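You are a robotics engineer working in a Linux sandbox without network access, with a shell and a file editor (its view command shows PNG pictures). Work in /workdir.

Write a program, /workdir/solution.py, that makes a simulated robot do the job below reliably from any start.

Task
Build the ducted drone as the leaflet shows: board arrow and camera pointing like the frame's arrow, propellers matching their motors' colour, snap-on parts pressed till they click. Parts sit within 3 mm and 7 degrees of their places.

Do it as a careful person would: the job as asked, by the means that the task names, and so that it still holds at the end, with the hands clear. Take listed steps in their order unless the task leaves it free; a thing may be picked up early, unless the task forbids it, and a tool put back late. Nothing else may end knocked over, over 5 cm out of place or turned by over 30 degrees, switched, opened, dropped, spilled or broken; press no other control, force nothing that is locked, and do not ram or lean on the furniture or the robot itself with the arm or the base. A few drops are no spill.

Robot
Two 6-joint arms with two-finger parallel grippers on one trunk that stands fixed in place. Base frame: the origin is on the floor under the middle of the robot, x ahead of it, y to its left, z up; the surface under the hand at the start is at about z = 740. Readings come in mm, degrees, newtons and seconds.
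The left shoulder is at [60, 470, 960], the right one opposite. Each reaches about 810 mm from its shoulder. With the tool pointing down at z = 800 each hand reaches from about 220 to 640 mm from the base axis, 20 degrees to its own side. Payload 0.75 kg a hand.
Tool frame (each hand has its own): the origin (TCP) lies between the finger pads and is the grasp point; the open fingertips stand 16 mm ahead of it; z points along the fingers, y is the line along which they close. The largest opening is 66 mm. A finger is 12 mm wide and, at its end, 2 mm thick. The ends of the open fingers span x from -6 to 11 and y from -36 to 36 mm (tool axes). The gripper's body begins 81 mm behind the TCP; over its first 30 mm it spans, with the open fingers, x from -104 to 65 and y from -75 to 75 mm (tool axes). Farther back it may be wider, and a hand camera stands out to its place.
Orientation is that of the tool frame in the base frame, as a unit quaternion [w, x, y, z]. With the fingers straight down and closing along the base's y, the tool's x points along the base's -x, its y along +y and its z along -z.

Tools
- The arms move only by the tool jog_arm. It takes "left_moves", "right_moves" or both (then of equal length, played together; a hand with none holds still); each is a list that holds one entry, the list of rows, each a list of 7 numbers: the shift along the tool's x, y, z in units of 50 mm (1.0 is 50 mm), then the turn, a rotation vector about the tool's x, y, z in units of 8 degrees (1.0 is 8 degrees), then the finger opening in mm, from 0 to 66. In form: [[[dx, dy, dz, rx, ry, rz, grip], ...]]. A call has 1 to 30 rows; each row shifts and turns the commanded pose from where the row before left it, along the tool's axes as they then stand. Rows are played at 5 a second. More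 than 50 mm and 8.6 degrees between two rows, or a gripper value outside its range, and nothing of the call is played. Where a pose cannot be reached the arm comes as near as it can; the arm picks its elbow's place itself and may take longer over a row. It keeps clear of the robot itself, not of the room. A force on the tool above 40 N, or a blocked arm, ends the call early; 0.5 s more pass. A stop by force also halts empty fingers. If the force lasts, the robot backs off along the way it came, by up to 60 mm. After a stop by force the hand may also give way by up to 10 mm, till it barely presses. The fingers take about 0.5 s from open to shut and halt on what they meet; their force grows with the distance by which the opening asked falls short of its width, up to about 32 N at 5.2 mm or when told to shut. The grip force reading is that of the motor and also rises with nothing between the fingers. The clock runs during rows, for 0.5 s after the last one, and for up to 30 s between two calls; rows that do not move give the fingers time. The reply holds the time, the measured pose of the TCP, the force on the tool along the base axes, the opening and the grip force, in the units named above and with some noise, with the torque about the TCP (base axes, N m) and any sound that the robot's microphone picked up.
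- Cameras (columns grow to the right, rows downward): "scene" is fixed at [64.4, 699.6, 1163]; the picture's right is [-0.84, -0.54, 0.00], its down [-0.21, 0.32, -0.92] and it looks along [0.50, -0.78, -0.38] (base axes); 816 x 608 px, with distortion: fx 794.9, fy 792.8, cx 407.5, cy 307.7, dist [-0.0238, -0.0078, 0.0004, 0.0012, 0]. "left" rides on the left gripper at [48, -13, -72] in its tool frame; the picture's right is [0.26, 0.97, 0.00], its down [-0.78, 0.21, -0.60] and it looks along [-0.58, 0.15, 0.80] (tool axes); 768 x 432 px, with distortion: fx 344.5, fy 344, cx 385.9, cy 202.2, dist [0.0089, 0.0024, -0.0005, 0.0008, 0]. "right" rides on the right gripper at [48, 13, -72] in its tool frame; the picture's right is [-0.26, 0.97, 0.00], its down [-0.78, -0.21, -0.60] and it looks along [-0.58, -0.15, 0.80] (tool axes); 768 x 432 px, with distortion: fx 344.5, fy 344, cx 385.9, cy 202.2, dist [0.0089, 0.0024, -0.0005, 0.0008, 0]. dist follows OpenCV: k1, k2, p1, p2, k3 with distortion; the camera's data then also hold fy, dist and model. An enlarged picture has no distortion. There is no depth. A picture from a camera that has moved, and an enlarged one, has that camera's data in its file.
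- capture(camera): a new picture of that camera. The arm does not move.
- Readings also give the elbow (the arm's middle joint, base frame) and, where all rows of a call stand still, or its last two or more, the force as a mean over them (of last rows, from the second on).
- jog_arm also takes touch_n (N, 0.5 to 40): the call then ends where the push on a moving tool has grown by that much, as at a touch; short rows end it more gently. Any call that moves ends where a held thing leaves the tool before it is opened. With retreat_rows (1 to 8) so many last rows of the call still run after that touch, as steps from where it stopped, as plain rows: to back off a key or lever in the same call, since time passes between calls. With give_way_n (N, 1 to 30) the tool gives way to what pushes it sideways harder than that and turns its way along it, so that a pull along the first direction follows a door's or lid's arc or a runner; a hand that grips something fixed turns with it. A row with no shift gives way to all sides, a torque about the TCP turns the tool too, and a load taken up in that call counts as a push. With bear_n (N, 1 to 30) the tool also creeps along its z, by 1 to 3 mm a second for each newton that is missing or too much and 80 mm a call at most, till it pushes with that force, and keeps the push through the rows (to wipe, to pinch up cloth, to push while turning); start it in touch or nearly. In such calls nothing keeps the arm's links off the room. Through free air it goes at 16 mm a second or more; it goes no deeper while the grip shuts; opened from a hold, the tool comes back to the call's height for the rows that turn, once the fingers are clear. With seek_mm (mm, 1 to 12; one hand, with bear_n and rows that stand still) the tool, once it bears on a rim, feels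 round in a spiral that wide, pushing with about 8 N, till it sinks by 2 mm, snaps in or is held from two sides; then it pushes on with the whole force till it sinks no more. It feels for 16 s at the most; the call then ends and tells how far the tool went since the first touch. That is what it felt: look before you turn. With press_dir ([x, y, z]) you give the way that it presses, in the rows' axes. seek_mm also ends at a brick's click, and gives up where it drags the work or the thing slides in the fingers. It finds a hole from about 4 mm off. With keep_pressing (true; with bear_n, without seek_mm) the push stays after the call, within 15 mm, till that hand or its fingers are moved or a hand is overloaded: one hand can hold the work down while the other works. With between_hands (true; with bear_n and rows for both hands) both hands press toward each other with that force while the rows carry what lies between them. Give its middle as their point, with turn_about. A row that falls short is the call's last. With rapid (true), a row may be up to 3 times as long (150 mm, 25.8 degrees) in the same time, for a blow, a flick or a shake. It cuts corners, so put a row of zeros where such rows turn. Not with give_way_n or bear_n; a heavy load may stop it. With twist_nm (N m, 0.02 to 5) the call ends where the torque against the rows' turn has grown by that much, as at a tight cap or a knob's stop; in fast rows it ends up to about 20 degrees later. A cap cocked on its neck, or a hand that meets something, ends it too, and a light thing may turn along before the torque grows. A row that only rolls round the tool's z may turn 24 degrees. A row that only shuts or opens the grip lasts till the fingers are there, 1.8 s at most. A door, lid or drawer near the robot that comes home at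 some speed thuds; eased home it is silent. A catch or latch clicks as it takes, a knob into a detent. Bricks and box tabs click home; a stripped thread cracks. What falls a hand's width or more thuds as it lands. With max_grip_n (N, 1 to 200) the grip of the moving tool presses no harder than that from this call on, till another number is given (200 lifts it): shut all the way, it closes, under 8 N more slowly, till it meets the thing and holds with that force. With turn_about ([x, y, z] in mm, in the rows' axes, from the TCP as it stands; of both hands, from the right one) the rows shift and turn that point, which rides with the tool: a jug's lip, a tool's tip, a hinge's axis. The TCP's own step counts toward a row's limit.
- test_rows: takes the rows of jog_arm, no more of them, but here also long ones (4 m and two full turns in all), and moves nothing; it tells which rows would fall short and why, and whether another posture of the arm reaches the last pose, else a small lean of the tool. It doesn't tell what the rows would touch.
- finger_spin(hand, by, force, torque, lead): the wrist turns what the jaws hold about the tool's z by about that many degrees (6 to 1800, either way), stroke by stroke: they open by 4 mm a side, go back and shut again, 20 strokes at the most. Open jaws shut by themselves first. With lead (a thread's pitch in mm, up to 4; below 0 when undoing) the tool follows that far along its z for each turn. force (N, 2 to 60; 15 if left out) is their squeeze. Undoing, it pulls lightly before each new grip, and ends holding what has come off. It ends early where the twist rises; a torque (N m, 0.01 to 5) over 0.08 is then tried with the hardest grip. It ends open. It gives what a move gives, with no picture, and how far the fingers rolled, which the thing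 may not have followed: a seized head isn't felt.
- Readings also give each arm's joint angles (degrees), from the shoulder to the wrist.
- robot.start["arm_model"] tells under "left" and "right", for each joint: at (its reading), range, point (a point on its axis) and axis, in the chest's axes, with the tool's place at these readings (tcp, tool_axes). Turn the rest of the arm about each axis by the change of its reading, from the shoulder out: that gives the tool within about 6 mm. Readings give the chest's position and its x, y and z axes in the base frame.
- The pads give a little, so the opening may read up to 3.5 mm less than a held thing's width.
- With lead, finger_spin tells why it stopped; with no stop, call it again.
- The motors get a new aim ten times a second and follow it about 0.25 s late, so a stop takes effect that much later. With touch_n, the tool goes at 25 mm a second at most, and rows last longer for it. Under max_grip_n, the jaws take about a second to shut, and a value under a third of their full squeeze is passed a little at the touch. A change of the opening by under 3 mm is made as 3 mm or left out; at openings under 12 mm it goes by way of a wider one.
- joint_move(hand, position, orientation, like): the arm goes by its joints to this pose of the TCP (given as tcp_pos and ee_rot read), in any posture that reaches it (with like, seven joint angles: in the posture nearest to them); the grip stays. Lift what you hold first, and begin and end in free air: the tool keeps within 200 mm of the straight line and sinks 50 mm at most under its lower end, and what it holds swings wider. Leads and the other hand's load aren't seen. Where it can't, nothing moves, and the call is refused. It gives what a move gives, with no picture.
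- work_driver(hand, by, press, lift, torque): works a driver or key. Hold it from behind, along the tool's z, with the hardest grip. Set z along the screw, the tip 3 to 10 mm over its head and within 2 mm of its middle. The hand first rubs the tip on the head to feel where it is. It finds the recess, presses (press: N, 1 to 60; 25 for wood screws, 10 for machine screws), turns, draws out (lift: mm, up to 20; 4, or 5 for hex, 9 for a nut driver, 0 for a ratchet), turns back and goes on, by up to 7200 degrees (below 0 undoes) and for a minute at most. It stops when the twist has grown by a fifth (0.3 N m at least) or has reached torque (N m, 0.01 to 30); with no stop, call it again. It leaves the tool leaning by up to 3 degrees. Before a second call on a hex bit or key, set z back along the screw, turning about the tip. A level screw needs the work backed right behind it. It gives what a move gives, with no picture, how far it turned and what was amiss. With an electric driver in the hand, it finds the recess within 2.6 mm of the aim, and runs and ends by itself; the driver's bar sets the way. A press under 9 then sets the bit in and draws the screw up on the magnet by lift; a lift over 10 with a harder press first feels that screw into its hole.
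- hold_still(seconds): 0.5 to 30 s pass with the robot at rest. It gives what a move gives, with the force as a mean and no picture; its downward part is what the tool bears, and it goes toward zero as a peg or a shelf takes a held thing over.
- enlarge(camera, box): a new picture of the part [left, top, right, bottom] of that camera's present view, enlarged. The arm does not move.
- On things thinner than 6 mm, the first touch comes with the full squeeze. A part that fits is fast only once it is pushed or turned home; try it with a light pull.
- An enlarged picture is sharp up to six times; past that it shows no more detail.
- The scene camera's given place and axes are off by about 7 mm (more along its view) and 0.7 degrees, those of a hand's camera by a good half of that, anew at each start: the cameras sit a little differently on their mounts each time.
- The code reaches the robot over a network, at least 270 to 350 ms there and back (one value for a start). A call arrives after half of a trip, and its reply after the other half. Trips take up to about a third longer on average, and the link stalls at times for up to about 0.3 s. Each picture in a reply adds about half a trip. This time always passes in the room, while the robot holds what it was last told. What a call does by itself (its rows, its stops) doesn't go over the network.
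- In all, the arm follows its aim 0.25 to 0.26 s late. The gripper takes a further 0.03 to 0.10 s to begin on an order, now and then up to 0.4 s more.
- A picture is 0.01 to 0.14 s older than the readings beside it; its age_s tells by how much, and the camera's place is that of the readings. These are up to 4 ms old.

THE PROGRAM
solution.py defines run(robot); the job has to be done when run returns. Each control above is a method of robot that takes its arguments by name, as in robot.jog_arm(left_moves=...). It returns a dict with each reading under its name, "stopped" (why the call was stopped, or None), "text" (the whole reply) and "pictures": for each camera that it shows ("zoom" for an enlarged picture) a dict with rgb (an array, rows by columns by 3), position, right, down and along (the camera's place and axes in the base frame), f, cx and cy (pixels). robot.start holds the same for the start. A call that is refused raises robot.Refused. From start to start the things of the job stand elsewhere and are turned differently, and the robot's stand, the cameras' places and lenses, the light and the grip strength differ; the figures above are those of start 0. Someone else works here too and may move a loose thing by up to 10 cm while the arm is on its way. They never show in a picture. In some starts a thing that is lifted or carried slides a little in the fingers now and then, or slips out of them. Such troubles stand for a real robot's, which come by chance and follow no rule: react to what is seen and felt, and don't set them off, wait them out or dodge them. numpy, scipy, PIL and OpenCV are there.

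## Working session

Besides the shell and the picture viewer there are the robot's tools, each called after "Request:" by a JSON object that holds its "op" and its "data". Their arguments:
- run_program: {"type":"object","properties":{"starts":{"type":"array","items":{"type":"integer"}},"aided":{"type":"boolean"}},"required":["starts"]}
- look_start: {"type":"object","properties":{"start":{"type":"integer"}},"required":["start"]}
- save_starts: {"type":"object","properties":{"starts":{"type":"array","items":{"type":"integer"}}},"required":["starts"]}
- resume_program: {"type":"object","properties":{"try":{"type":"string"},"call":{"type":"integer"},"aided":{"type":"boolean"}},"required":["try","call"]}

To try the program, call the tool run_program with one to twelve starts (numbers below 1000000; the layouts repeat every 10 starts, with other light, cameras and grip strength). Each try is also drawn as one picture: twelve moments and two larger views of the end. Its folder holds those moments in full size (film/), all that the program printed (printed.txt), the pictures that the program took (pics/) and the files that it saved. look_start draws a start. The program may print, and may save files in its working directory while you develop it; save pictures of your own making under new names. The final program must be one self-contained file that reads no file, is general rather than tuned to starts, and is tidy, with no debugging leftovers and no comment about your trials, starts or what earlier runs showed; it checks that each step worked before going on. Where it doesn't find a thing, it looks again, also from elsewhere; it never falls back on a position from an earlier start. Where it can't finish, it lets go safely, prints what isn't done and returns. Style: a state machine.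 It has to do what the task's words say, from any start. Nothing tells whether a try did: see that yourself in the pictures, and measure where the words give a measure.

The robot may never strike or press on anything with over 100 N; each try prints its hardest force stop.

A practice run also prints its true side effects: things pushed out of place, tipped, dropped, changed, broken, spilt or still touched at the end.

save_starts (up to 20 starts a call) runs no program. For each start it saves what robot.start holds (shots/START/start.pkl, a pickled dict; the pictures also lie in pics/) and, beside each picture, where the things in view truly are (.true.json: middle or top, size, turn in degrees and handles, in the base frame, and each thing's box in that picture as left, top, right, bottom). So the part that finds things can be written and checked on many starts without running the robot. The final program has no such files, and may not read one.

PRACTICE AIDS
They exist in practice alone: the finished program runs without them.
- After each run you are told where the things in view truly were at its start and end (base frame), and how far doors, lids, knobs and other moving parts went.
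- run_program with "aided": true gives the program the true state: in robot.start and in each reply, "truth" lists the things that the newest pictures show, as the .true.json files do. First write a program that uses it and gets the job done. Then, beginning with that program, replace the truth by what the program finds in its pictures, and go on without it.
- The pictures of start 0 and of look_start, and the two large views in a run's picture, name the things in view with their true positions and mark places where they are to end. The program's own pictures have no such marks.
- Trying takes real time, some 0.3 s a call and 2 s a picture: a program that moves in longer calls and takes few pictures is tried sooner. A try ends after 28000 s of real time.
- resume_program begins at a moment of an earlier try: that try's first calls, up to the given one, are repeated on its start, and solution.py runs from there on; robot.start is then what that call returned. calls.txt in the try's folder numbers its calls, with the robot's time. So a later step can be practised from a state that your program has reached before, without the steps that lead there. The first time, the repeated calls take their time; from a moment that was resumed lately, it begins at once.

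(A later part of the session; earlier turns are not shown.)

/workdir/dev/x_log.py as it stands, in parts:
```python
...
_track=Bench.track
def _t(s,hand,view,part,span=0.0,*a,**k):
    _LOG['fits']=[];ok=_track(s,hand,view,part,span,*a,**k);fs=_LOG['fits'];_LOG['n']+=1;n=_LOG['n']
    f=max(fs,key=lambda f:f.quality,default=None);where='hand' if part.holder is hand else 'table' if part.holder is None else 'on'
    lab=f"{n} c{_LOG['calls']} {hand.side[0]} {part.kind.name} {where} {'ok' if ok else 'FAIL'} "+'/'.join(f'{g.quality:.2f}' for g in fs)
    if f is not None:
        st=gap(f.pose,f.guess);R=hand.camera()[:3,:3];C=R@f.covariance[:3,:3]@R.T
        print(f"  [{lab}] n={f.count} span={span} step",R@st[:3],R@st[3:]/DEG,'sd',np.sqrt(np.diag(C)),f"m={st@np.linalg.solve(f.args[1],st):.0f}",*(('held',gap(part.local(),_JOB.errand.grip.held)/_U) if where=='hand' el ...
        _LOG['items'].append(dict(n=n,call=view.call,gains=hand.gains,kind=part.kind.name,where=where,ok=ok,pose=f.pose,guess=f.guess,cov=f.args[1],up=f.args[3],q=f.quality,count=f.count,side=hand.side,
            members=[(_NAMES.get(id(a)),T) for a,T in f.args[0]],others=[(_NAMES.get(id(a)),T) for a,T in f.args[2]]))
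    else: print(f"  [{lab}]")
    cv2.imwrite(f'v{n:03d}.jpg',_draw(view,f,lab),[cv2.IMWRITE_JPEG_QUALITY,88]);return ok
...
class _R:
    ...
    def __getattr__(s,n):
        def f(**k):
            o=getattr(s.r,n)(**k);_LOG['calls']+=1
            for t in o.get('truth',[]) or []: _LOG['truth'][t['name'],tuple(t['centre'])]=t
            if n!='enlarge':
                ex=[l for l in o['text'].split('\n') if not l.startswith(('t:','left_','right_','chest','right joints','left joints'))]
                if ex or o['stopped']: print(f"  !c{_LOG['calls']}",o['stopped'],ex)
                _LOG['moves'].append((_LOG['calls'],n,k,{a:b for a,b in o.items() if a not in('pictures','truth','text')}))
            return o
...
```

```bash
cd /workdir; sed -i "s/'chest','right joints'/'chest','stops so far','right joints'/" dev/x_log.py; for r in 013_start1 013_start0; do echo $r; sed -n '/^APPROACH.*flight/,$p' runs/$r/log.txt | grep -v "None \['stops\|^CHOOSE\|^GRASP\|^CARRY\|glide to [0-9]\|^ALIGN\|^CHECK\|^PRESS\|stopped in row\|press 1[26]\|press 2[04]" | sed 's/ sd \[[^]]*\]//; s/ span=0.0//; s/, .stops so far.*//' | cut -c1-190 | awk -v r=$r 'r=="013_start0" || NR>28' | head -90; done
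```

```text
013_start1
  [65 c283 r frame table ok 0.73] n=881 step [ 0.85  0.54 -0.34] [ 0.01 -0.    0.04] m=1
  [66 c284 r canopy on ok 0.55] n=993 step [-0.73 -0.62  0.1 ] [-0.32  0.1   0.01] m=3
   seated canopy [-0.63  0.06  2.66] [ 0.2  0.3 -0. ]
APPROACH c284 t=390.0 cpu=18 right duct at [ 408.11 -359.32] roll 18 lean 0 cost 0.0 q [ 17.  27. 116.  -0.  36.  18.] -> seat
  [67 c287 r duct table ok 0.79] n=1623 step [-0.4   0.03  2.26] [-0.07 -0.04 -0.01] m=7
  [68 c295 r duct table ok 0.74] n=1369 step [-0.44  0.46  1.14] [-0.01  0.    0.  ] m=6
  [69 c308 r duct hand ok 0.57] n=1157 step [0.51 0.7  1.64] [ 0.47  0.23 -0.01] m=2 held [-0.93  0.15 -1.39 -0.5  -0.13  0.02]
  [70 c309 r frame table ok 0.64] n=763 step [-0.51  0.48 -0.4 ] [ 0.01 -0.08 -0.02] m=1
  [71 c316 r duct hand ok 0.60] n=1137 step [-0.08 -0.03  0.2 ] [0.13 0.01 0.06] m=0 held [-0.89  0.16 -1.49 -0.58 -0.21 -0.03]
  [72 c317 r frame table ok 0.63] n=488 step [ 0.32  0.45 -0.39] [ 0.01  0.06 -0.03] m=1
  !c343 None ['heard: snap'
   glide to -2.0 c334: 19.7(0.2,-0.1) 13.5(-0.4,-0.0) 9.8(-1.3,0.1) 8.7(-1.4,0.1) 6.7(-1.6,0.2) 6.1(-1.3,0.0) 2.4(-1.4,0.4) 2.3(-1.6,0.4) 2.1(-2.0,0.4) 1.3(-1.9,0.1) 1.2(-2.1,0.1) 1.1(-2.3,0
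   press 0 [-2.82 -1.29  0.08] [-0.2  0.4 -0.1] lag [-10.4  -4.6 -16.2] None 25.8
   press 4 [-2.95 -1.38 -0.02] [-0.1  0.5 -0.1] lag [-12.9  -6.1 -19.4] [-1.3, -1.31, 37.73] 25.8
  [73 c353 r duct hand ok 0.69] n=1014 step [-0.63 -0.34  1.7 ] [-0.09  0.13  0.31] m=12 held [-0.65  0.19 -2.14 -0.6  -0.1  -0.2 ]
  [74 c357 r frame table ok 0.67] n=1343 step [ 1.97  2.18 -0.3 ] [-0.07  0.01  1.21] m=5
  [75 c358 r duct on ok 0.45] n=1522 step [-2.34 -1.51  1.05] [ 0.22  1.21 -1.01] m=21
   seated duct [52.56 58.41  4.08] [ -0.4   1.3 179.5]
APPROACH c358 t=489.8 cpu=19 right duct at [ 595.99 -265.97] roll 18 lean 0 cost 0.0 q [21. 62. 47.  0. 72. 18.] -> seat
  [76 c361 r duct table ok 0.44] n=1652 step [ 3.06 -0.57  1.54] [-0.04  0.09  0.02] m=5
  [77 c368 r duct table ok 0.83] n=1374 step [-0.24  0.43  1.62] [-0.03 -0.07 -0.74] m=18
  [78 c382 r duct hand ok 0.55] n=1159 step [0.96 1.09 1.36] [ 0.03  0.43 -0.77] m=3 held [-1.47  0.15 -1.19 -0.3   0.31  0.76]
  [79 c383 r frame table ok 0.42] n=1435 step [ 0.37  0.48 -0.62] [ 0.07 -0.01  0.15] m=1
  [80 c391 r duct hand ok 0.57] n=1142 step [-0.06 -0.04  0.14] [-0.04 -0.03 -0.01] m=0 held [-1.44  0.16 -1.27 -0.25  0.29  0.78]
  [81 c392 r frame table ok 0.44] n=1151 step [ 0.62  0.3  -0.56] [-0.05 -0.05  0.08] m=1
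   glide to -2.0 c402: 18.8(-0.2,-0.3) 13.2(-0.9,-0.2) 8.8(-1.3,0.0) 8.6(-1.5,0.0) 4.3(-0.7,-0.1) 3.2(-0.8,-0.1) 2.8(-1.0,-0.1) 2.7(-1.2,0.0) 2.5(-1.7,-0.0) ang [-0.58  0.38  0.1 ]
   press 0 [-1.07 -1.26 -2.53] [-0.6  0.4  0.1] lag [ 2.  -0.9 -4.4] None 25.8
  !c411 None ['heard: snap'
   press 4 [-1.25 -1.21 -1.54] [-0.8  0.7  0.1] lag [ 0.  -2.8 -6.7] [-0.97, 0.24, 21.5] 25.8
   press 8 [-1.35 -1.31 -1.54] [-0.8  0.7  0.2] lag [ -1.9  -5.  -10. ] [-3.43, -2.6, 23.84] 25.8
   press 28 [-1.36 -1.03  0.35] [-0.9  0.6  0.1] lag [-11.6 -15.3 -23.9] [-0.09, 0.72, 37.04] 25.8
  [82 c420 r duct hand FAIL 0.28] n=1008 step [-0.19 -0.05  0.64] [-0.1   0.31 -0.15] m=6 held [-1.44  0.16 -1.27 -0.24  0.29  0.78]
  [83 c421 r duct hand ok 0.56/0.24/0.54] n=919 span=8 step [0.14 0.1  2.  ] [-0.35  0.82  0.53] m=0 held [-1.68  0.14 -3.24 -0.54  1.14  0.26]
  [84 c425 r frame table FAIL 0.35] n=1238 step [2.32 1.14 0.54] [ 0.27 -0.1  -0.54] m=7
  [85 c426 r frame table ok 0.64/0.21/0.12] n=1042 span=16 step [ 3.74  2.41 -0.54] [-0.09 -0.01 -0.76] m=1
  [86 c427 r duct on FAIL 0.25] n=1490 step [-0.82 -0.85 -2.19] [-3.09  1.01 -3.16] m=14
  [87 c428 r duct on ok 0.66/0.49/0.48] n=1122 span=16 step [-3.03 -3.28  0.48] [-0.19 -0.01  0.57] m=0
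   seated duct [ 54.71 -58.03   6.63] [  -0.6   -0.6 -178.8]
APPROACH c428 t=585.8 cpu=21 left duct at [437.58  82.47] roll -32 lean 0 cost 0.0 q [-46.  53.  63.   0.  63. -32.] -> [320.   0.]
  [88 c432 l duct table ok 0.84] n=1639 step [-0.84 -3.52  2.35] [0.05 0.07 0.01] m=4
  [89 c439 l duct table ok 0.81] n=1349 step [-0.48  0.29  0.31] [0.06 0.04 0.01] m=6
  [90 c452 l duct hand ok 0.51] n=1075 step [ 0.85 -0.66 -0.31] [ 0.67 -0.33  0.72] m=1 held [-1.   -0.12  0.25 -0.74  0.04 -0.71]
SET_DOWN c452 t=593.1 cpu=22 
   glide to -0.5 c452: 20.9(-1.4,-0.9) 17.5(-2.9,0.8) 13.0(-1.5,0.2) 9.5(-0.8,0.3) 6.4(-0.4,0.4) 4.3(-0.1,-0.1) 2.5(0.7,-0.1) -0.5(1.8,0.1) ang [ 0.21 -0.18  0.2 ]
  [91 c463 l duct table ok 0.55] n=1599 step [-0.03 -0.3   0.91] [ 0.12  0.03 -0.25] m=1
APPROACH c463 t=593.1 cpu=22 right duct at [319.24   1.21] roll 0 lean 0 cost 0.0 q [61. 53. 65.  0. 63.  0.] -> seat
  [92 c466 r duct table FAIL 0.16] n=1642 step [ 1.46 -0.08 -0.39] [-0.    0.01 -1.11] m=1
  [93 c467 r duct table ok 0.58/0.42/0.41] n=1251 span=16 step [ 3.14 -5.21  1.65] [ 0.05  0.02 -1.01] m=3
  [94 c475 r duct table ok 0.61] n=1363 step [-0.15 -0.07  0.68] [0.15 0.09 0.02] m=1
  [95 c496 r duct hand ok 0.64] n=1125 step [-0.87 -0.44  1.2 ] [ 0.2  -0.13  0.09] m=2 held [ 0.8   0.16 -0.91 -0.07 -0.24 -0.09]
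  [96 c497 r frame table ok 0.65] n=478 step [ 0.39  0.37 -0.52] [-0.02 -0.06  0.03] m=1
  [97 c505 r duct hand ok 0.67] n=1125 step [-0.13 -0.03  0.33] [-0.09  0.11 -0.17] m=0 held [ 0.84  0.19 -1.08 -0.08 -0.11  0.05]
  [98 c506 r frame table ok 0.74] n=369 step [ 0.01 -0.14 -0.23] [0.08 0.03 0.06] m=1
   glide to -2.0 c524: 19.2(-0.2,0.1) 13.6(-0.4,0.1) 9.6(0.0,-0.1) 5.2(0.6,-0.2) 3.5(0.6,-0.3) 3.2(0.6,-0.3) 3.1(0.5,-0.4) 3.0(0.3,-0.3) ang [-0.18  0.36 -0.12]
   press 0 [ 0.4  -0.13 -2.96] [-0.2  0.4 -0.1] lag [ 3.5  1.6 -2.1] None 25.8
   press 4 [-0.06 -0.15 -2.95] [-0.3  0.6 -0.1] lag [ 0.6  0.  -7.4] [-10.2, -6.34, 18.21] 25.8
  !c533 None ['heard: snap'
   press 8 [-0.05 -0.57 -1.86] [-0.4  0.5 -0.1] lag [ -2.   -2.  -11.7] [-0.92, -0.28, 21.43] 25.8
  [99 c540 r duct hand ok 0.54] n=1009 step [-0.5  -0.22  1.71] [ 0.15  0.06 -0.29] m=19 held [ 0.97  0.22 -1.73 -0.17 -0.14  0.21]
  [100 c544 r frame table ok 0.67] n=321 step [3.56 0.58 0.1 ] [-0.01 -0.08  0.7 ] m=6
  [101 c545 r duct on ok 0.79] n=1525 step [-3.08 -1.41  2.12] [-0.58  0.69 -0.24] m=32
   seated duct [-54.33  57.94   5.34] [  -0.7    0.1 -179.9]
APPROACH c545 t=759.1 cpu=23 left duct at [562.85  93.84] roll 58 lean 0 cost 2.0 q [-39.  67.  33.   0.  80.  58.] -> [320.   0.]
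Traceback (most recent call last):
  File "solution.py", line 1646, in run
    else: _JOB=Job(_R(robot));_JOB.run()
                              ~~~~~~~~^^
  File "solution.py", line 1298, in run
    state = state()
  File "solution.py", line 1636, in f
    print(f"{name.upper()} c{_LOG['calls']} t={s.right.reply['t']} cpu={time.process_time():.0f} {x}");return g(s)
                                                                                                              ~^^^
  File "solution.py", line 1435, in approach
    travel(self.bench, hand, backed(part.pose() @ grip.tool, APPROACH))
    ~~~~~~^^^^^^^^^^^^^^^^^^^^^^^^^^^^^^^^^^^^^^^^^^^^^^^^^^^^^^^^^^^^^
  File "solution.py", line 1224, in travel
    checked(hand.play(poses, rest))
            ~~~~~~~~~^^^^^^^^^^^^^
  File "solution.py", line 724, in play
    self.hear(self.robot.jog_arm(**{self.side + "_moves": [rows]}, **options))
              ~~~~~~~~~~~~~~~~~~^^^^^^^^^^^^^^^^^^^^^^^^^^^^^^^^^^^^^^^^^^^^^
  File "solution.py", line 1618, in f
    o=getattr(s.r,n)(**k);_LOG['calls']+=1
Refused: row 1 steps farther than a row can; nothing moved
left [-1.15  0.4   0.02  3.44 -0.13  0.13]
013_start0
APPROACH c117 t=150.2 cpu=14 right flight board at [ 425.24 -338.9 ] roll -15 lean 0 cost 0.0 q [ 20.  30. 111.   0.  39. -15.] -> seat
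  [38 c119 r flight board table ok 0.66] n=1246 step [ 0.64 -2.45 -1.33] [-0.05  0.05 -0.32] m=3
  [39 c127 r flight board table ok 0.69] n=1133 step [ 0.07  0.22 -1.06] [-0.09 -0.    0.02] m=5
  [40 c140 r flight board hand ok 0.62] n=1052 step [ 0.64  0.52 -0.99] [-0.64  1.14 -0.11] m=1 held [-0.69  0.01  0.76 -0.25  1.28  0.11]
  [41 c141 r frame table ok 0.67] n=1391 step [ 0.18 -0.05 -0.61] [-0.02  0.02  0.01] m=1
  [42 c148 r flight board hand ok 0.64] n=1074 step [ 0.06  0.04 -0.15] [-0.09  0.18  0.02] m=0 held [-0.73  0.01  0.84 -0.28  1.47  0.1 ]
  [43 c149 r frame table ok 0.64] n=1324 step [ 0.04  0.03 -0.41] [ 0.02  0.02 -0.02] m=0
   glide to -2.0 c177: 15.7(-1.2,-0.2) 15.7(-3.6,0.1) 11.1(-1.7,0.1) 7.6(-1.4,0.2) 6.5(-1.8,0.2) 6.4(-2.2,0.2) 5.8(-2.8,0.1) 5.8(-3.1,0.1) 5.8(-2.9,0.1) 5.9(-2.8,0.0) ang [-0.36  0.33  0.04]
   press 0 [-2.14 -1.79 -5.92] [-0.4  0.3  0. ] lag [ -6.1  -4.7 -10.3] None 15.7
  [44 c188 r flight board hand ok 0.55] n=1084 step [-0.07 -0.1   0.17] [-0.04  0.16 -0.01] m=1 held [-0.67 -0.    0.77 -0.31  1.58  0.11]
  [45 c192 r frame table ok 0.69] n=1841 step [ 0.3   0.   -0.11] [-0.01  0.02 -0.  ] m=0
  [46 c193 r flight board on ok 0.70] n=1249 step [-0.3  -0.25  0.4 ] [-0.49  0.49 -0.04] m=1
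   seated flight board [-2.68  0.15 16.2 ] [-0.  -0.3 -0. ]
APPROACH c193 t=246.0 cpu=15 right canopy at [ 683.56 -395.45] roll 5 lean 15 cost 1.0 q [ 7. 61. 46. -2. 58.  6.] -> [ 560. -490.]
  [47 c195 r canopy table FAIL 0.09] n=1085 step [-0.71 -0.84 -1.5 ] [-0.01  0.1  -1.  ] m=3
  [48 c196 r canopy table ok 0.62/0.18/0.20] n=886 span=16 step [ -0.52 -11.03  -1.48] [-0.31  0.06 -0.87] m=4
  [49 c203 r canopy table ok 0.60] n=1047 step [ 0.54  0.21 -1.49] [-0.25 -0.14 -0.03] m=10
  [50 c218 r canopy hand ok 0.49] n=1066 step [-0.05 -0.31 -0.72] [-0.17 -0.53 -0.  ] m=1 held [ 0.41 -0.2   0.47  0.34 -0.42 -0.09]
SET_DOWN c218 t=280.4 cpu=16 
   glide to -0.5 c218: 15.7(-0.0,0.6) 13.5(-1.3,0.2) 10.0(-1.5,0.1) 4.0(2.3,-0.0) 2.2(1.9,-0.0) 0.3(0.8,0.2) -0.7(1.0,0.1) ang [ 0.06 -0.44 -0.16]
  [51 c228 r canopy table ok 0.59] n=1103 step [-0.07 -0.21 -1.51] [-0.26 -0.03  0.08] m=4
APPROACH c228 t=293.9 cpu=16 right canopy at [ 558.35 -490.16] roll 154 lean 0 cost 0.0 q [ -2.  43.  81.  -0.  55. 154.] -> seat
  [52 c231 r canopy table ok 0.58] n=1282 step [-0.18 -0.29 -1.23] [ 0.1  -0.17 -0.03] m=2
  [53 c239 r canopy table ok 0.57] n=1232 step [-0.3  -0.06 -0.81] [ 0.02 -0.04  0.01] m=1
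  [54 c254 r canopy hand ok 0.49] n=1126 step [-0.2  -0.41 -0.17] [-0.1  -0.45 -0.08] m=0 held [ 0.43 -0.15  0.1   0.36 -0.29  0.08]
  [55 c255 r frame table ok 0.66] n=800 step [-0.17  0.02 -0.06] [ 0.02  0.05 -0.01] m=0
  [56 c262 r canopy hand ok 0.50] n=1114 step [ 0.03 -0.01 -0.04] [-0.04  0.01 -0.  ] m=0 held [ 0.43 -0.17  0.11  0.38 -0.25  0.08]
  [57 c263 r frame table ok 0.68] n=807 step [ 0.04  0.1  -0.08] [0.02 0.04 0.02] m=0
   glide to -2.0 c277: 20.6(0.3,-0.5) 14.0(-0.2,-0.5) 10.0(-0.5,-0.5) 7.8(-2.1,0.4) 6.1(-2.9,0.4) 3.4(-0.5,0.4) 2.5(-0.4,0.4) 2.4(-0.8,0.5) 2.3(-1.2,0.5) 2.3(-1.1,0.4) ang [-0.26  0.38  0.18
   press 0 [-1.09 -0.4  -2.3 ] [-0.3  0.4  0.2] lag [ 0.   0.1 -3.3] None 41.9
   press 4 [-1.19 -0.54 -2.18] [-0.3  0.6  0.2] lag [-2.2 -1.8 -7.3] [2.47, 1.28, 19.08] 41.9
   press 8 [-1.28 -0.62 -1.96] [-0.5  0.8  0. ] lag [ -4.4  -3.7 -11.2] [-2.58, -2.63, 24.67] 41.9
  [58 c294 r canopy hand ok 0.49] n=1119 step [-0.02 -0.03  0.03] [-0.2   0.3   0.01] m=2 held [ 0.47 -0.17  0.08  0.37 -0.02  0.09]
  [59 c298 r frame table ok 0.72] n=927 step [ 0.93  0.71 -0.01] [-0.   -0.01 -0.04] m=1
  [60 c299 r canopy on ok 0.56] n=1154 step [-0.75 -0.81 -0.01] [-0.54  0.4   0.07] m=4
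   seated canopy [-0.76  0.2   5.79] [ 0.1 -0.   0.1]
APPROACH c299 t=392.3 cpu=17 right duct at [ 337.61 -340.5 ] roll 23 lean 0 cost 0.0 q [ 25.  21. 130.   0.  29.  23.] -> seat
  [61 c302 r duct table ok 0.59] n=1683 step [-0.55  0.24  2.21] [ 0.1  -0.02  0.01] m=6
  [62 c310 r duct table ok 0.61] n=1443 step [-0.9   0.02  1.32] [ 0.13 -0.07 -0.02] m=6
  [63 c331 r duct hand ok 0.53] n=1256 step [-1.74 -1.08  1.97] [-0.69  0.17 -0.11] m=4 held [ 1.67  0.16 -1.36  0.43  0.56  0.11]
  [64 c332 r frame table ok 0.60] n=1069 step [-1.18 -0.15 -0.76] [-0.04 -0.09  0.02] m=5
  [65 c340 r duct hand ok 0.54] n=1250 step [-0.34 -0.14  0.69] [-0.05  0.06  0.03] m=1 held [ 1.85  0.21 -1.73  0.45  0.63  0.09]
  [66 c341 r frame table ok 0.63] n=839 step [ 0.23  0.46 -0.51] [-0.03  0.03 -0.  ] m=1
   glide to -2.0 c367: 18.0(-0.4,0.3) 13.0(-0.8,-0.3) 8.7(-1.3,-0.4) 5.5(0.1,-0.3) 3.3(0.1,-0.3) 3.0(-0.1,-0.2) 2.9(-0.3,-0.2) 2.9(-0.7,-0.3) ang [-0.17  0.48  0.01]
   press 0 [-0.38 -0.64 -2.94] [-0.2  0.5  0. ] lag [ 0.9  0.8 -3.6] None 25.9
  !c375 None ['heard: snap'
   press 4 [-0.18 -0.24 -1.84] [-0.2  0.5  0. ] lag [-1.2 -0.3 -5.7] [-0.4, -1.12, 16.79] 25.9
   press 8 [-0.4  -0.38 -1.73] [-0.3  0.5  0. ] lag [-3.7 -1.8 -8.8] [-1.8, -1.43, 21.29] 25.9
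  [67 c383 r duct hand ok 0.58] n=1114 step [-0.25 -0.15  1.04] [-0.09  0.35  0.21] m=14 held [ 1.91  0.22 -2.15  0.35  0.81 -0.03]
  [68 c387 r frame table ok 0.65] n=1446 step [ 1.14  1.3  -0.31] [-0.06 -0.04  0.5 ] m=1
  [69 c388 r duct on ok 0.73] n=1566 step [-1.88 -1.49  2.24] [-0.22  0.24 -0.5 ] m=13
   seated duct [54.   57.74  5.58] [  0.4  -0.1 179.8]
APPROACH c388 t=507.1 cpu=18 right duct at [ 611.84 -278.23] roll 16 lean 0 cost 0.0 q [19. 65. 39.  0. 76. 16.] -> seat
  [70 c391 r duct table FAIL 0.20] n=1716 step [ 1.28 -2.52 -0.39] [-0.01  0.04 -2.05] m=2
  [71 c392 r duct table ok 0.76/0.77/0.60] n=1435 span=16 step [ 3.02 -5.47  2.9 ] [-0.19 -0.07  7.81] m=8
  [72 c399 r duct table ok 0.76] n=1465 step [-0.86  0.16  1.5 ] [-0.06  0.04  0.04] m=4
  [73 c431 r duct hand ok 0.50] n=1252 step [0.82 0.99 2.53] [ 0.22 -0.29 -0.02] m=5 held [-1.43  0.17 -2.1   0.01 -0.36  0.02]
  [74 c432 r frame table ok 0.46] n=1848 step [ 0.62  0.6  -0.39] [ 0.1  -0.15 -0.22] m=2
  [75 c439 r duct hand ok 0.51] n=1262 step [-0.17 -0.06  0.42] [-0.05 -0.02  0.04] m=0 held [-1.38  0.2  -2.32  0.07 -0.35 -0.  ]
  [76 c440 r frame table FAIL 0.38] n=1468 step [ 0.49  0.33 -0.81] [ 0.05 -0.25 -0.11] m=5
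  [77 c441 r frame table ok 0.48/0.22/0.30] n=1418 span=16 step [ 0.06  0.82 -0.79] [-0.23 -0.48 -0.16] m=3
   glide to -2.0 c447: 18.6(0.1,-0.5) 13.3(-0.2,-0.6) 9.6(-0.3,-0.5) 4.3(0.3,-0.0) 4.0(0.2,-0.1) 3.8(-0.0,-0.0) 3.6(-0.3,-0.1) ang [-0.6   0.41  0.18]
   press 0 [-0.11 -0.28 -3.62] [-0.6  0.4  0.2] lag [ 1.1  1.5 -2.6] None 25.9
   press 4 [-0.33 -0.49 -3.42] [-0.6  0.5  0.2] lag [-1.  -0.7 -5.7] [-1.08, -1.72, 20.57] 25.9
  !c455 None ['heard: snap'
   press 8 [-0.43 -0.29 -2.62] [-0.6  0.5  0.2] lag [-2.9 -2.7 -8.2] [-4.94, -5.85, 20.51] 25.9
   press 28 [-0.55 -0.63 -2.11] [-0.8  0.6  0.3] lag [-12.6 -13.8 -23.6] [0.01, -0.65, 39.28] 25.9
  [78 c463 r duct hand ok 0.47] n=1231 step [ 0.02 -0.02  0.21] [-0.09  0.14  0.15] m=3 held [-1.38  0.19 -2.43  0.06 -0.25 -0.09]
  [79 c467 r frame table ok 0.60] n=1235 step [ 2.38  1.03 -0.02] [ 0.03  0.12 -0.5 ] m=3
  [80 c468 r duct on ok 0.59] n=1542 step [-1.97 -1.45  1.42] [-0.31  0.56  0.47] m=13
   seated duct [ 54.21 -58.09   6.11] [  -0.5   -0.7 -180. ]
APPROACH c468 t=612.8 cpu=21 left duct at [378.23  77.94] roll 44 lean 0 cost 0.0 q [-51.  46.  77.   0.  56.  44.] -> [320.   0.]
Traceback (most recent call last):
  File "solution.py", line 1646, in run
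    else: _JOB=Job(_R(robot));_JOB.run()
                              ~~~~~~~~^^
  File "solution.py", line 1298, in run
    state = state()
  File "solution.py", line 1636, in f
    print(f"{name.upper()} c{_LOG['calls']} t={s.right.reply['t']} cpu={time.process_time():.0f} {x}");return g(s)
                                                                                                              ~^^^
  File "solution.py", line 1435, in approach
    travel(self.bench, hand, backed(part.pose() @ grip.tool, APPROACH))
    ~~~~~~^^^^^^^^^^^^^^^^^^^^^^^^^^^^^^^^^^^^^^^^^^^^^^^^^^^^^^^^^^^^^
  File "solution.py", line 1224, in travel
    checked(hand.play(poses, rest))
            ~~~~~~~~~^^^^^^^^^^^^^
  File "solution.py", line 724, in play
    self.hear(self.robot.jog_arm(**{self.side + "_moves": [rows]}, **options))
              ~~~~~~~~~~~~~~~~~~^^^^^^^^^^^^^^^^^^^^^^^^^^^^^^^^^^^^^^^^^^^^^
```

```bash
cd /workdir; ls; ls src dev runs; wc -l src/*.py dev/*.py
```

```text
dev
lay.py
mont.py
pics
runs
shots
solution.py
src
start0
dev:
an1.py
an2.py
an3.pkl
an3.py
an4.py
build.py
cal0.pkl
det0.py
exp_common.py
fing0.py
fr.py
fr2.py
fr3.py
fr4.py
fr5.py
init0.py
items.py
kin0.py
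lay2.py
lib.py
m.py
models_v0.py
mv.py
pk2m.py
tints.py
tints2.py
tune.py
x_cal.py
x_fric.py
x_fric2.py
x_log.py

runs:
002_start0
003_start0
003_start1
004_start0
005_start0
006_start0
007_start1
007_start2
007_start5
007_start8
008_start0
008_start1
009_start0
009_start1
009_start2
010_start0
010_start1
011_start0
011_start1
012_start0
012_start1
013_start0
013_start1

src:
a_geometry.py
b_shape.py
c_models.py
d_vision.py
e_belief.py
f_arm.py
g_parts.py
h_hand.py
i_bench.py
j_plan.py
k_job.py
    91 src/a_geometry.py
    76 src/b_shape.py
   149 src/c_models.py
   244 src/d_vision.py
    47 src/e_belief.py
   145 src/f_arm.py
   112 src/g_parts.py
    84 src/h_hand.py
   163 src/i_bench.py
    70 src/j_plan.py
   344 src/k_job.py
    17 dev/an1.py
     9 dev/an2.py
    34 dev/an3.py
    20 dev/an4.py
     7 dev/build.py
    30 dev/det0.py
    15 dev/exp_common.py
    25 dev/fing0.py
    27 dev/fr.py
    20 dev/fr2.py
    13 dev/fr3.py
     9 dev/fr4.py
     5 dev/fr5.py
    48 dev/init0.py
    15 dev/items.py
    56 dev/kin0.py
    20 dev/lay2.py
    27 dev/lib.py
     9 dev/m.py
   139 dev/models_v0.py
    10 dev/mv.py
    11 dev/pk2m.py
    39 dev/tints.py
    20 dev/tints2.py
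    66 dev/tune.py
    31 dev/x_cal.py
    31 dev/x_fric.py
    34 dev/x_fric2.py
   106 dev/x_log.py
  2418 total
```

```bash
cd /workdir; cat src/a_geometry.py src/b_shape.py src/c_models.py
```

```text
import copy
import itertools

import cv2
import numpy as np
from scipy.spatial.transform import Rotation

# ---------------------------------------------------------------- geometry
# Poses are 4x4 matrices, lengths are mm, and angles are radians unless a name says otherwise.

TABLE = 740.0
UP = np.array([0.0, 0.0, 1.0])
DEG = np.pi / 180


def turn(vector):
    return cv2.Rodrigues(np.asarray(vector, float))[0]


def turn_vector(matrix):
    return Rotation.from_matrix(matrix).as_rotvec()


def pose(position=(0, 0, 0), rotation=None):
    T = np.eye(4)
    T[:3, 3] = position
    if rotation is not None:
        T[:3, :3] = rotation
    return T


def level(x, y, z, yaw=0.0):
    return pose((x, y, z), turn(UP * yaw))


def inverse(T):
    return pose(-T[:3, :3].T @ T[:3, 3], T[:3, :3].T)


def carry(T, points):
    return np.asarray(points, float) @ T[:3, :3].T + T[:3, 3]


def shifted(T, shift):
    return pose(T[:3, 3] + shift, T[:3, :3])


def nudged(T, step):
    """T moved by step[:3] and turned about its own origin by step[3:], both in the outer axes."""
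    return pose(T[:3, 3] + step[:3], turn(step[3:]) @ T[:3, :3])


def gap(goal, T):
    """The step that nudges T onto goal."""
    return np.r_[goal[:3, 3] - T[:3, 3], turn_vector(goal[:3, :3] @ T[:3, :3].T)]


def blend(A, B, share):
    return nudged(A, gap(B, A) * share)


def yaw_of(T):
    return np.arctan2(T[1, 0] - T[0, 1], T[0, 0] + T[1, 1])


def lean_of(T):
    return np.arccos(np.clip(T[2, 2], -1, 1))


def wrap(angle, period=2 * np.pi):
    return (angle + period / 2) % period - period / 2


def norm(vector):
    return np.linalg.norm(vector, axis=-1)


def unit(vector):
    return vector / np.maximum(norm(vector), 1e-12)[..., None]


def skew(v):
    return np.array([[0, -v[2], v[1]], [v[2], 0, -v[0]], [-v[1], v[0], 0]])


def aligning(a, b):
    """The smallest rotation that takes the unit vector a to b."""
    axis = np.cross(a, b)
    return turn(unit(axis) * np.arctan2(norm(axis), a @ b))


# ---------------------------------------------------------------- shapes

PAINTS = ["ground", "black", "white", "orange", "green", "yellow", "red", "blue", "gold", "steel", "label"]


class Shape:
    """A painted polygon model, kept as triangles (what hides what) and edges (what is fitted)."""

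    def __init__(self):
        self.points, self.faces = [], []

    def loft(self, rings, paint, caps=(True, True)):
        """Skin over anticlockwise rings that follow each other upward."""
        first, n = len(self.points), len(rings[0])
        self.points.extend(np.concatenate(rings))
        index = first + np.arange(len(rings) * n).reshape(-1, n)
        for low, high in zip(index, index[1:]):
            for i in range(n):
                self.faces.append(([low[i - 1], low[i], high[i], high[i - 1]], paint))
        if caps[0]:
            self.faces.append((list(index[0, ::-1]), paint))
        if caps[1]:
            self.faces.append((list(index[-1]), paint))

    def lathe(self, profile, paint, at=(0, 0), sides=20, caps=(True, True)):
        a = np.arange(sides) * 2 * np.pi / sides
        grow = 1 + (np.pi / sides) ** 2 / 3
        self.loft([np.c_[at[0] + grow * r * np.cos(a), at[1] + grow * r * np.sin(a), np.full(sides, z)]
                   for r, z in profile], paint, caps)

    def slab(self, sections, paint, T=np.eye(4)):
        """Skin over rectangles given as (x0, x1, y0, y1, z)."""
        self.loft([carry(T, [(x0, y0, z), (x1, y0, z), (x1, y1, z), (x0, y1, z)])
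                   for x0, x1, y0, y1, z in sections], paint)

    def box(self, x, y, z, paint, T=np.eye(4), bevel=0.0):
        sections = [(*x, *y, z[0]), (*x, *y, z[1] - bevel)]
        if bevel:
            sections.append((x[0] + bevel, x[1] - bevel, y[0] + bevel, y[1] - bevel, z[1]))
        self.slab(sections, paint, T)

    def patch(self, corners, paint, T=np.eye(4)):
        self.loft([carry(T, corners)], paint, (False, True))

    def arrow(self, tail, neck, tip, shaft, head, z):
        self.patch([(tail, -shaft, z), (neck, -shaft, z), (neck, shaft, z), (tail, shaft, z)], "white")
        self.patch([(neck, -head, z), (tip, 0, z), (neck, head, z)], "white")

    def done(self):
        self.points = np.array(self.points)
        triangles, normals, paints, sides = [], [], [], {}
        for face, paint in self.faces:
            corners = self.points[face]
            normal = unit(np.cross(corners, np.roll(corners, -1, 0)).sum(0))
            for i in range(1, len(face) - 1):
                triangles.append((face[0], face[i], face[i + 1]))
                normals.append(normal)
                paints.append(PAINTS.index(paint))
            for a, b in zip(face, face[1:] + face[:1]):
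                sides.setdefault((min(a, b), max(a, b)), []).append(normal)
        self.triangles, self.normals, self.paints = np.array(triangles), np.array(normals), np.array(paints)
        self.edges = np.array(list(sides))
        self.edge_normals = np.array([(n[0], n[-1]) for n in sides.values()])
        border = np.array([len(n) == 1 for n in sides.values()])
        self.sharp = border | ((self.edge_normals[:, 0] * self.edge_normals[:, 1]).sum(1) < np.cos(40 * DEG))
        return self

    def cloud(self, spacing):
        """Points all over the surface and along the sharp edges."""
        random = np.random.default_rng(0)
        a, b, c = self.points[self.triangles].transpose(1, 0, 2)
        area = norm(np.cross(b - a, c - a)) / 2
        which = random.choice(len(area), int(area.sum() / spacing ** 2), p=area / area.sum())
        u, v, w = random.dirichlet((1, 1, 1), len(which)).T[..., None]
        lines = [np.linspace(p, q, int(norm(q - p) / spacing) + 2)[:-1] for p, q in self.points[self.edges[self.sharp]]]
        return np.concatenate([u * a[which] + v * b[which] + w * c[which], *lines])
# Every part has its origin under its middle, x along the drone's arrow and z up.
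MOTORS = [((54, 58), "green"), ((54, -58), "orange"), ((-54, 58), "orange"), ((-54, -58), "green")]
FLIP = level(0, 0, 0, np.pi)


def frame_shape():
    s = Shape()
    under, deck, plate, pin = 0.38, 3.74, 9.87, 12.81
    for (x, y), colour in MOTORS:
        flange, boss, base, bell, shaft = 13.88, 9.77, 8.52, 8.51, 1.96
        z_flange, z_boss, z_bell, z_top = 3.59, 11.85, 14.29, 20.91
        s.lathe([(flange, 0), (flange, z_flange)], "black", (x, y))
        s.lathe([(boss, z_flange), (boss, 10.13), (8.51, z_boss)], "black", (x, y), caps=(False, True))
        s.lathe([(base, z_boss), (base, z_bell)], "black", (x, y), caps=(False, False))
        s.lathe([(bell, z_bell), (bell, z_top - 0.5), (bell - 0.5, z_top)], colour, (x, y), 24)
        s.lathe([(shaft, z_top), (shaft, 27.19), (0.83, 28.81)], "steel", (x, y), 12)
        half, r = 4.37, 1.39
        s.box((20, 70), (-half, half), (under, deck), "black", level(0, 0, 0, np.arctan2(y, x)), 0.4)
        s.lathe([(r, plate), (r, 14.67), (0.66, 16.29)], "steel", (np.sign(x) * pin, np.sign(y) * pin), 12)
    low, high, nose, tail, r = 23.76, 18.39, 8.64, 7.70, 2.45
    s.box((-low, low), (-low, low), (under, deck), "black", bevel=0.4)
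    s.box((-high, high), (-high, high), (deck, plate), "black", bevel=0.6)
    s.box((20, 47.57), (-nose, nose), (under, deck), "black", bevel=0.4)
    s.box((-57.46, -20), (-tail, tail), (under, deck), "black", bevel=0.4)
    s.arrow(29.53, 36.75, 46.16, 2.86, 7.56, deck + 0.05)
    s.lathe([(r, deck), (r, 11.13), (0.19, 13.43)], "gold", (-49.03, 0), 12)
    return s.done()


def board_shape():
    s = Shape()
    half, corner, thick, hole, block, top = 17.01, 1.32, 1.56, 12.750, 8.09, 12.58
    outline = [carry(level(0, 0, 0, k * np.pi / 2), [(half, half - corner, 0), (half - corner, half, 0)])
               for k in range(4)]
    s.loft([np.concatenate(outline) + z * UP for z in (0, thick)], "blue")
    for x in (-hole, hole):
        for y in (-hole, hole):
            s.lathe([(3.12, thick + 0.05), (1.84, thick + 0.05)], "gold", (x, y), 16, (False, False))
    length = 9.34
    s.box((-length, length), (-block, block), (thick, top), "blue", bevel=0.3)
    s.arrow(-6.51, -0.51, 7.31, 2.38, 6.23, top + 0.05)
    s.box((-16.45, -12.31), (-4, 4), (thick, 4.92), "steel", bevel=0.5)
    return s.done()


def canopy_shape():
    s = Shape()
    half, length, roof, floor, top = 21.5, 21.41, 23.88, 23.92, 28.82
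    s.box((-length, length), (-half, half), (0, roof), "yellow", bevel=0.5)
    end, width = 32.26, 12.55
    s.box((-end, end), (-width, width), (22.07, floor), "yellow")
    rail, inner, outer, lip = 26.10, 9.64, 12.47, 11.27
    stop, stop_inner, stop_outer, stop_lip = 9.01, 29.50, 32.15, 30.84
    for T in (np.eye(4), FLIP):
        s.slab([(-rail, rail, inner, outer, floor), (-rail, rail, lip, outer, top)], "yellow", T)
        s.slab([(stop_inner, stop_outer, -stop, stop, floor), (stop_lip, stop_outer, -stop, stop, top)], "yellow", T)
    body, lens, axis = 7.41, 5.27, 12.72
    s.box((length, 26.98), (-body, body), (axis - body, axis + body), "black")
    a = np.arange(16) * np.pi / 8
    s.loft([np.c_[np.full(16, x), lens * np.cos(a), axis + lens * np.sin(a)] for x in (27, 33.44)], "black")
    return s.done()


def duct_shape():
    s = Shape()
    outer, inner, lip, foot, top = 41.33, 39.74, 42.5, 0, 25.60
    wall = [(outer, foot), (outer, top - 3), (lip, top - 0.7), (lip - 0.3, top - 0.1), (lip - 0.9, top),
            (lip - 1.6, top - 0.5), (inner + 0.3, top - 2), (inner, top - 5), (inner, foot), (outer, foot)]
    s.lathe(wall, "white", sides=48, caps=(False, False))
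    hub, bore, high = 12.86, 9.96, 7.00
    s.lathe([(bore, 0), (hub, 0), (hub, high), (bore, high), (bore, 0)], "white", sides=24, caps=(False, False))
    half, low, up = 2.26, 0.20, 3.20
    for k in range(4):
        s.box((12, 40.5), (-half, half), (low, up), "white", level(0, 0, 0, (k + 0.5) * np.pi / 2))
    return s.done()


def propeller_shape(colour):
    s = Shape()
    hub, shoulder, dome = 6.45, 11.07, 4.93
    arc = np.linspace(0, 1.68, 6)
    s.lathe([(hub, 0), *zip(hub * np.cos(arc), shoulder + dome * np.sin(arc))], colour, sides=24)
    hand = -1 if colour == "green" else 1
    # distance from the axis, then the upper and the lower edge of the blade as (sideways, height)
    sections = [(5.5, 2.74, 5.71, -2.65, 2.10),
                (12.0, 4.91, 6.70, -4.80, 1.17),
                (18.0, 5.75, 6.73, -5.59, 1.11),
                (24.0, 6.08, 6.46, -5.95, 1.44),
                (30.0, 5.74, 5.93, -5.57, 1.92),
                (34.0, 4.70, 5.37, -4.51, 2.43),
                (38.0, 2.87, 4.71, -2.68, 3.23)]
    for T in (np.eye(4), FLIP):
        rings = []
        for r, xa, za, xb, zb in sections:
            ring = [(hand * xa, r, za), (0, r, (za + zb) / 2 + 0.5), (hand * xb, r, zb), (0, r, (za + zb) / 2 - 0.3)]
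            rings.append(carry(T, ring[::-hand]))
        s.loft(rings, colour)
    return s.done()


def battery_shape():
    s = Shape()
    length, half, top = 29.0, 8.92, 18.23
    s.box((-length, length), (-half, half), (0, top), "black", bevel=0.5)
    near, far, wide = 23.25, 27.50, 6.53
    start, band, end, low, high = -25.40, -20.15, 25.90, 3.24, 15.14
    for T in (np.eye(4), FLIP):
        z, y = top + 0.05, -half - 0.05
        s.patch([(near, -wide, z), (far, -wide, z), (far, wide, z), (near, wide, z)], "red", T)
        for a, b, paint in ((start, band, "red"), (band, end, "label")):
            s.patch([(a, y, low), (b, y, low), (b, y, high), (a, y, high)], paint, T)
    return s.done()


def antenna_shape():
    s = Shape()
    foot, stem, cap = 6.99, 2.96, 8.0
    s.lathe([(foot, 0), (foot, 11.95), (stem, 15.08), (stem, 30)], "black", sides=24)
    s.lathe([(5.10, 30.10), (cap, 32.89), (cap, 43.11), (5.71, 45.54)], "red", sides=24)
    return s.done()


def finger_shape(side):
    """The tapered end of one finger in the tool's axes, with its pad at y = 0."""
    s = Shape()
    # z, then the two edges along x, the pad side and the back
    sections = [(-30, -17.78, 17.71, 4.44, 21.85), (16, -1.42, 8.72, 0.00, 1.23)]
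    rings = [[(x0, side * pad, z), (x1, side * pad, z), (x1, side * back, z), (x0, side * back, z)][::side]
             for z, x0, x1, pad, back in sections]
    s.loft(np.array(rings), "black", (False, True))
    return s.done()


def knuckle_shape(side):
    """The rest of that finger. It is drawn a little too large, since it only serves to hide things."""
    s = Shape()
    sections = [(-62, -26, 26, 4, 30), (-54, -27, 31, 3.5, 30), (-43, -24, 31, 3.5, 28), (-29, -18, 18.5, 3.7, 22.5)]
    s.slab([(x0, x1, *sorted((side * pad, side * back)), z) for z, x0, x1, pad, back in sections], "black")
    return s.done()


def gripper_shape():
    """The bulk behind the fingers: their carriages, the body, the camera and the bracket."""
    s = Shape()
    s.box((-22, 22), (-62, 62), (-81, -62), "black")
    s.box((-30, 35), (-75, 75), (-111, -81), "black")
    s.box((44, 72), (-28, 28), (-90, -64), "black")
    s.box((-104, -25), (-25, 25), (-135, -96), "black")
    return s.done()
```

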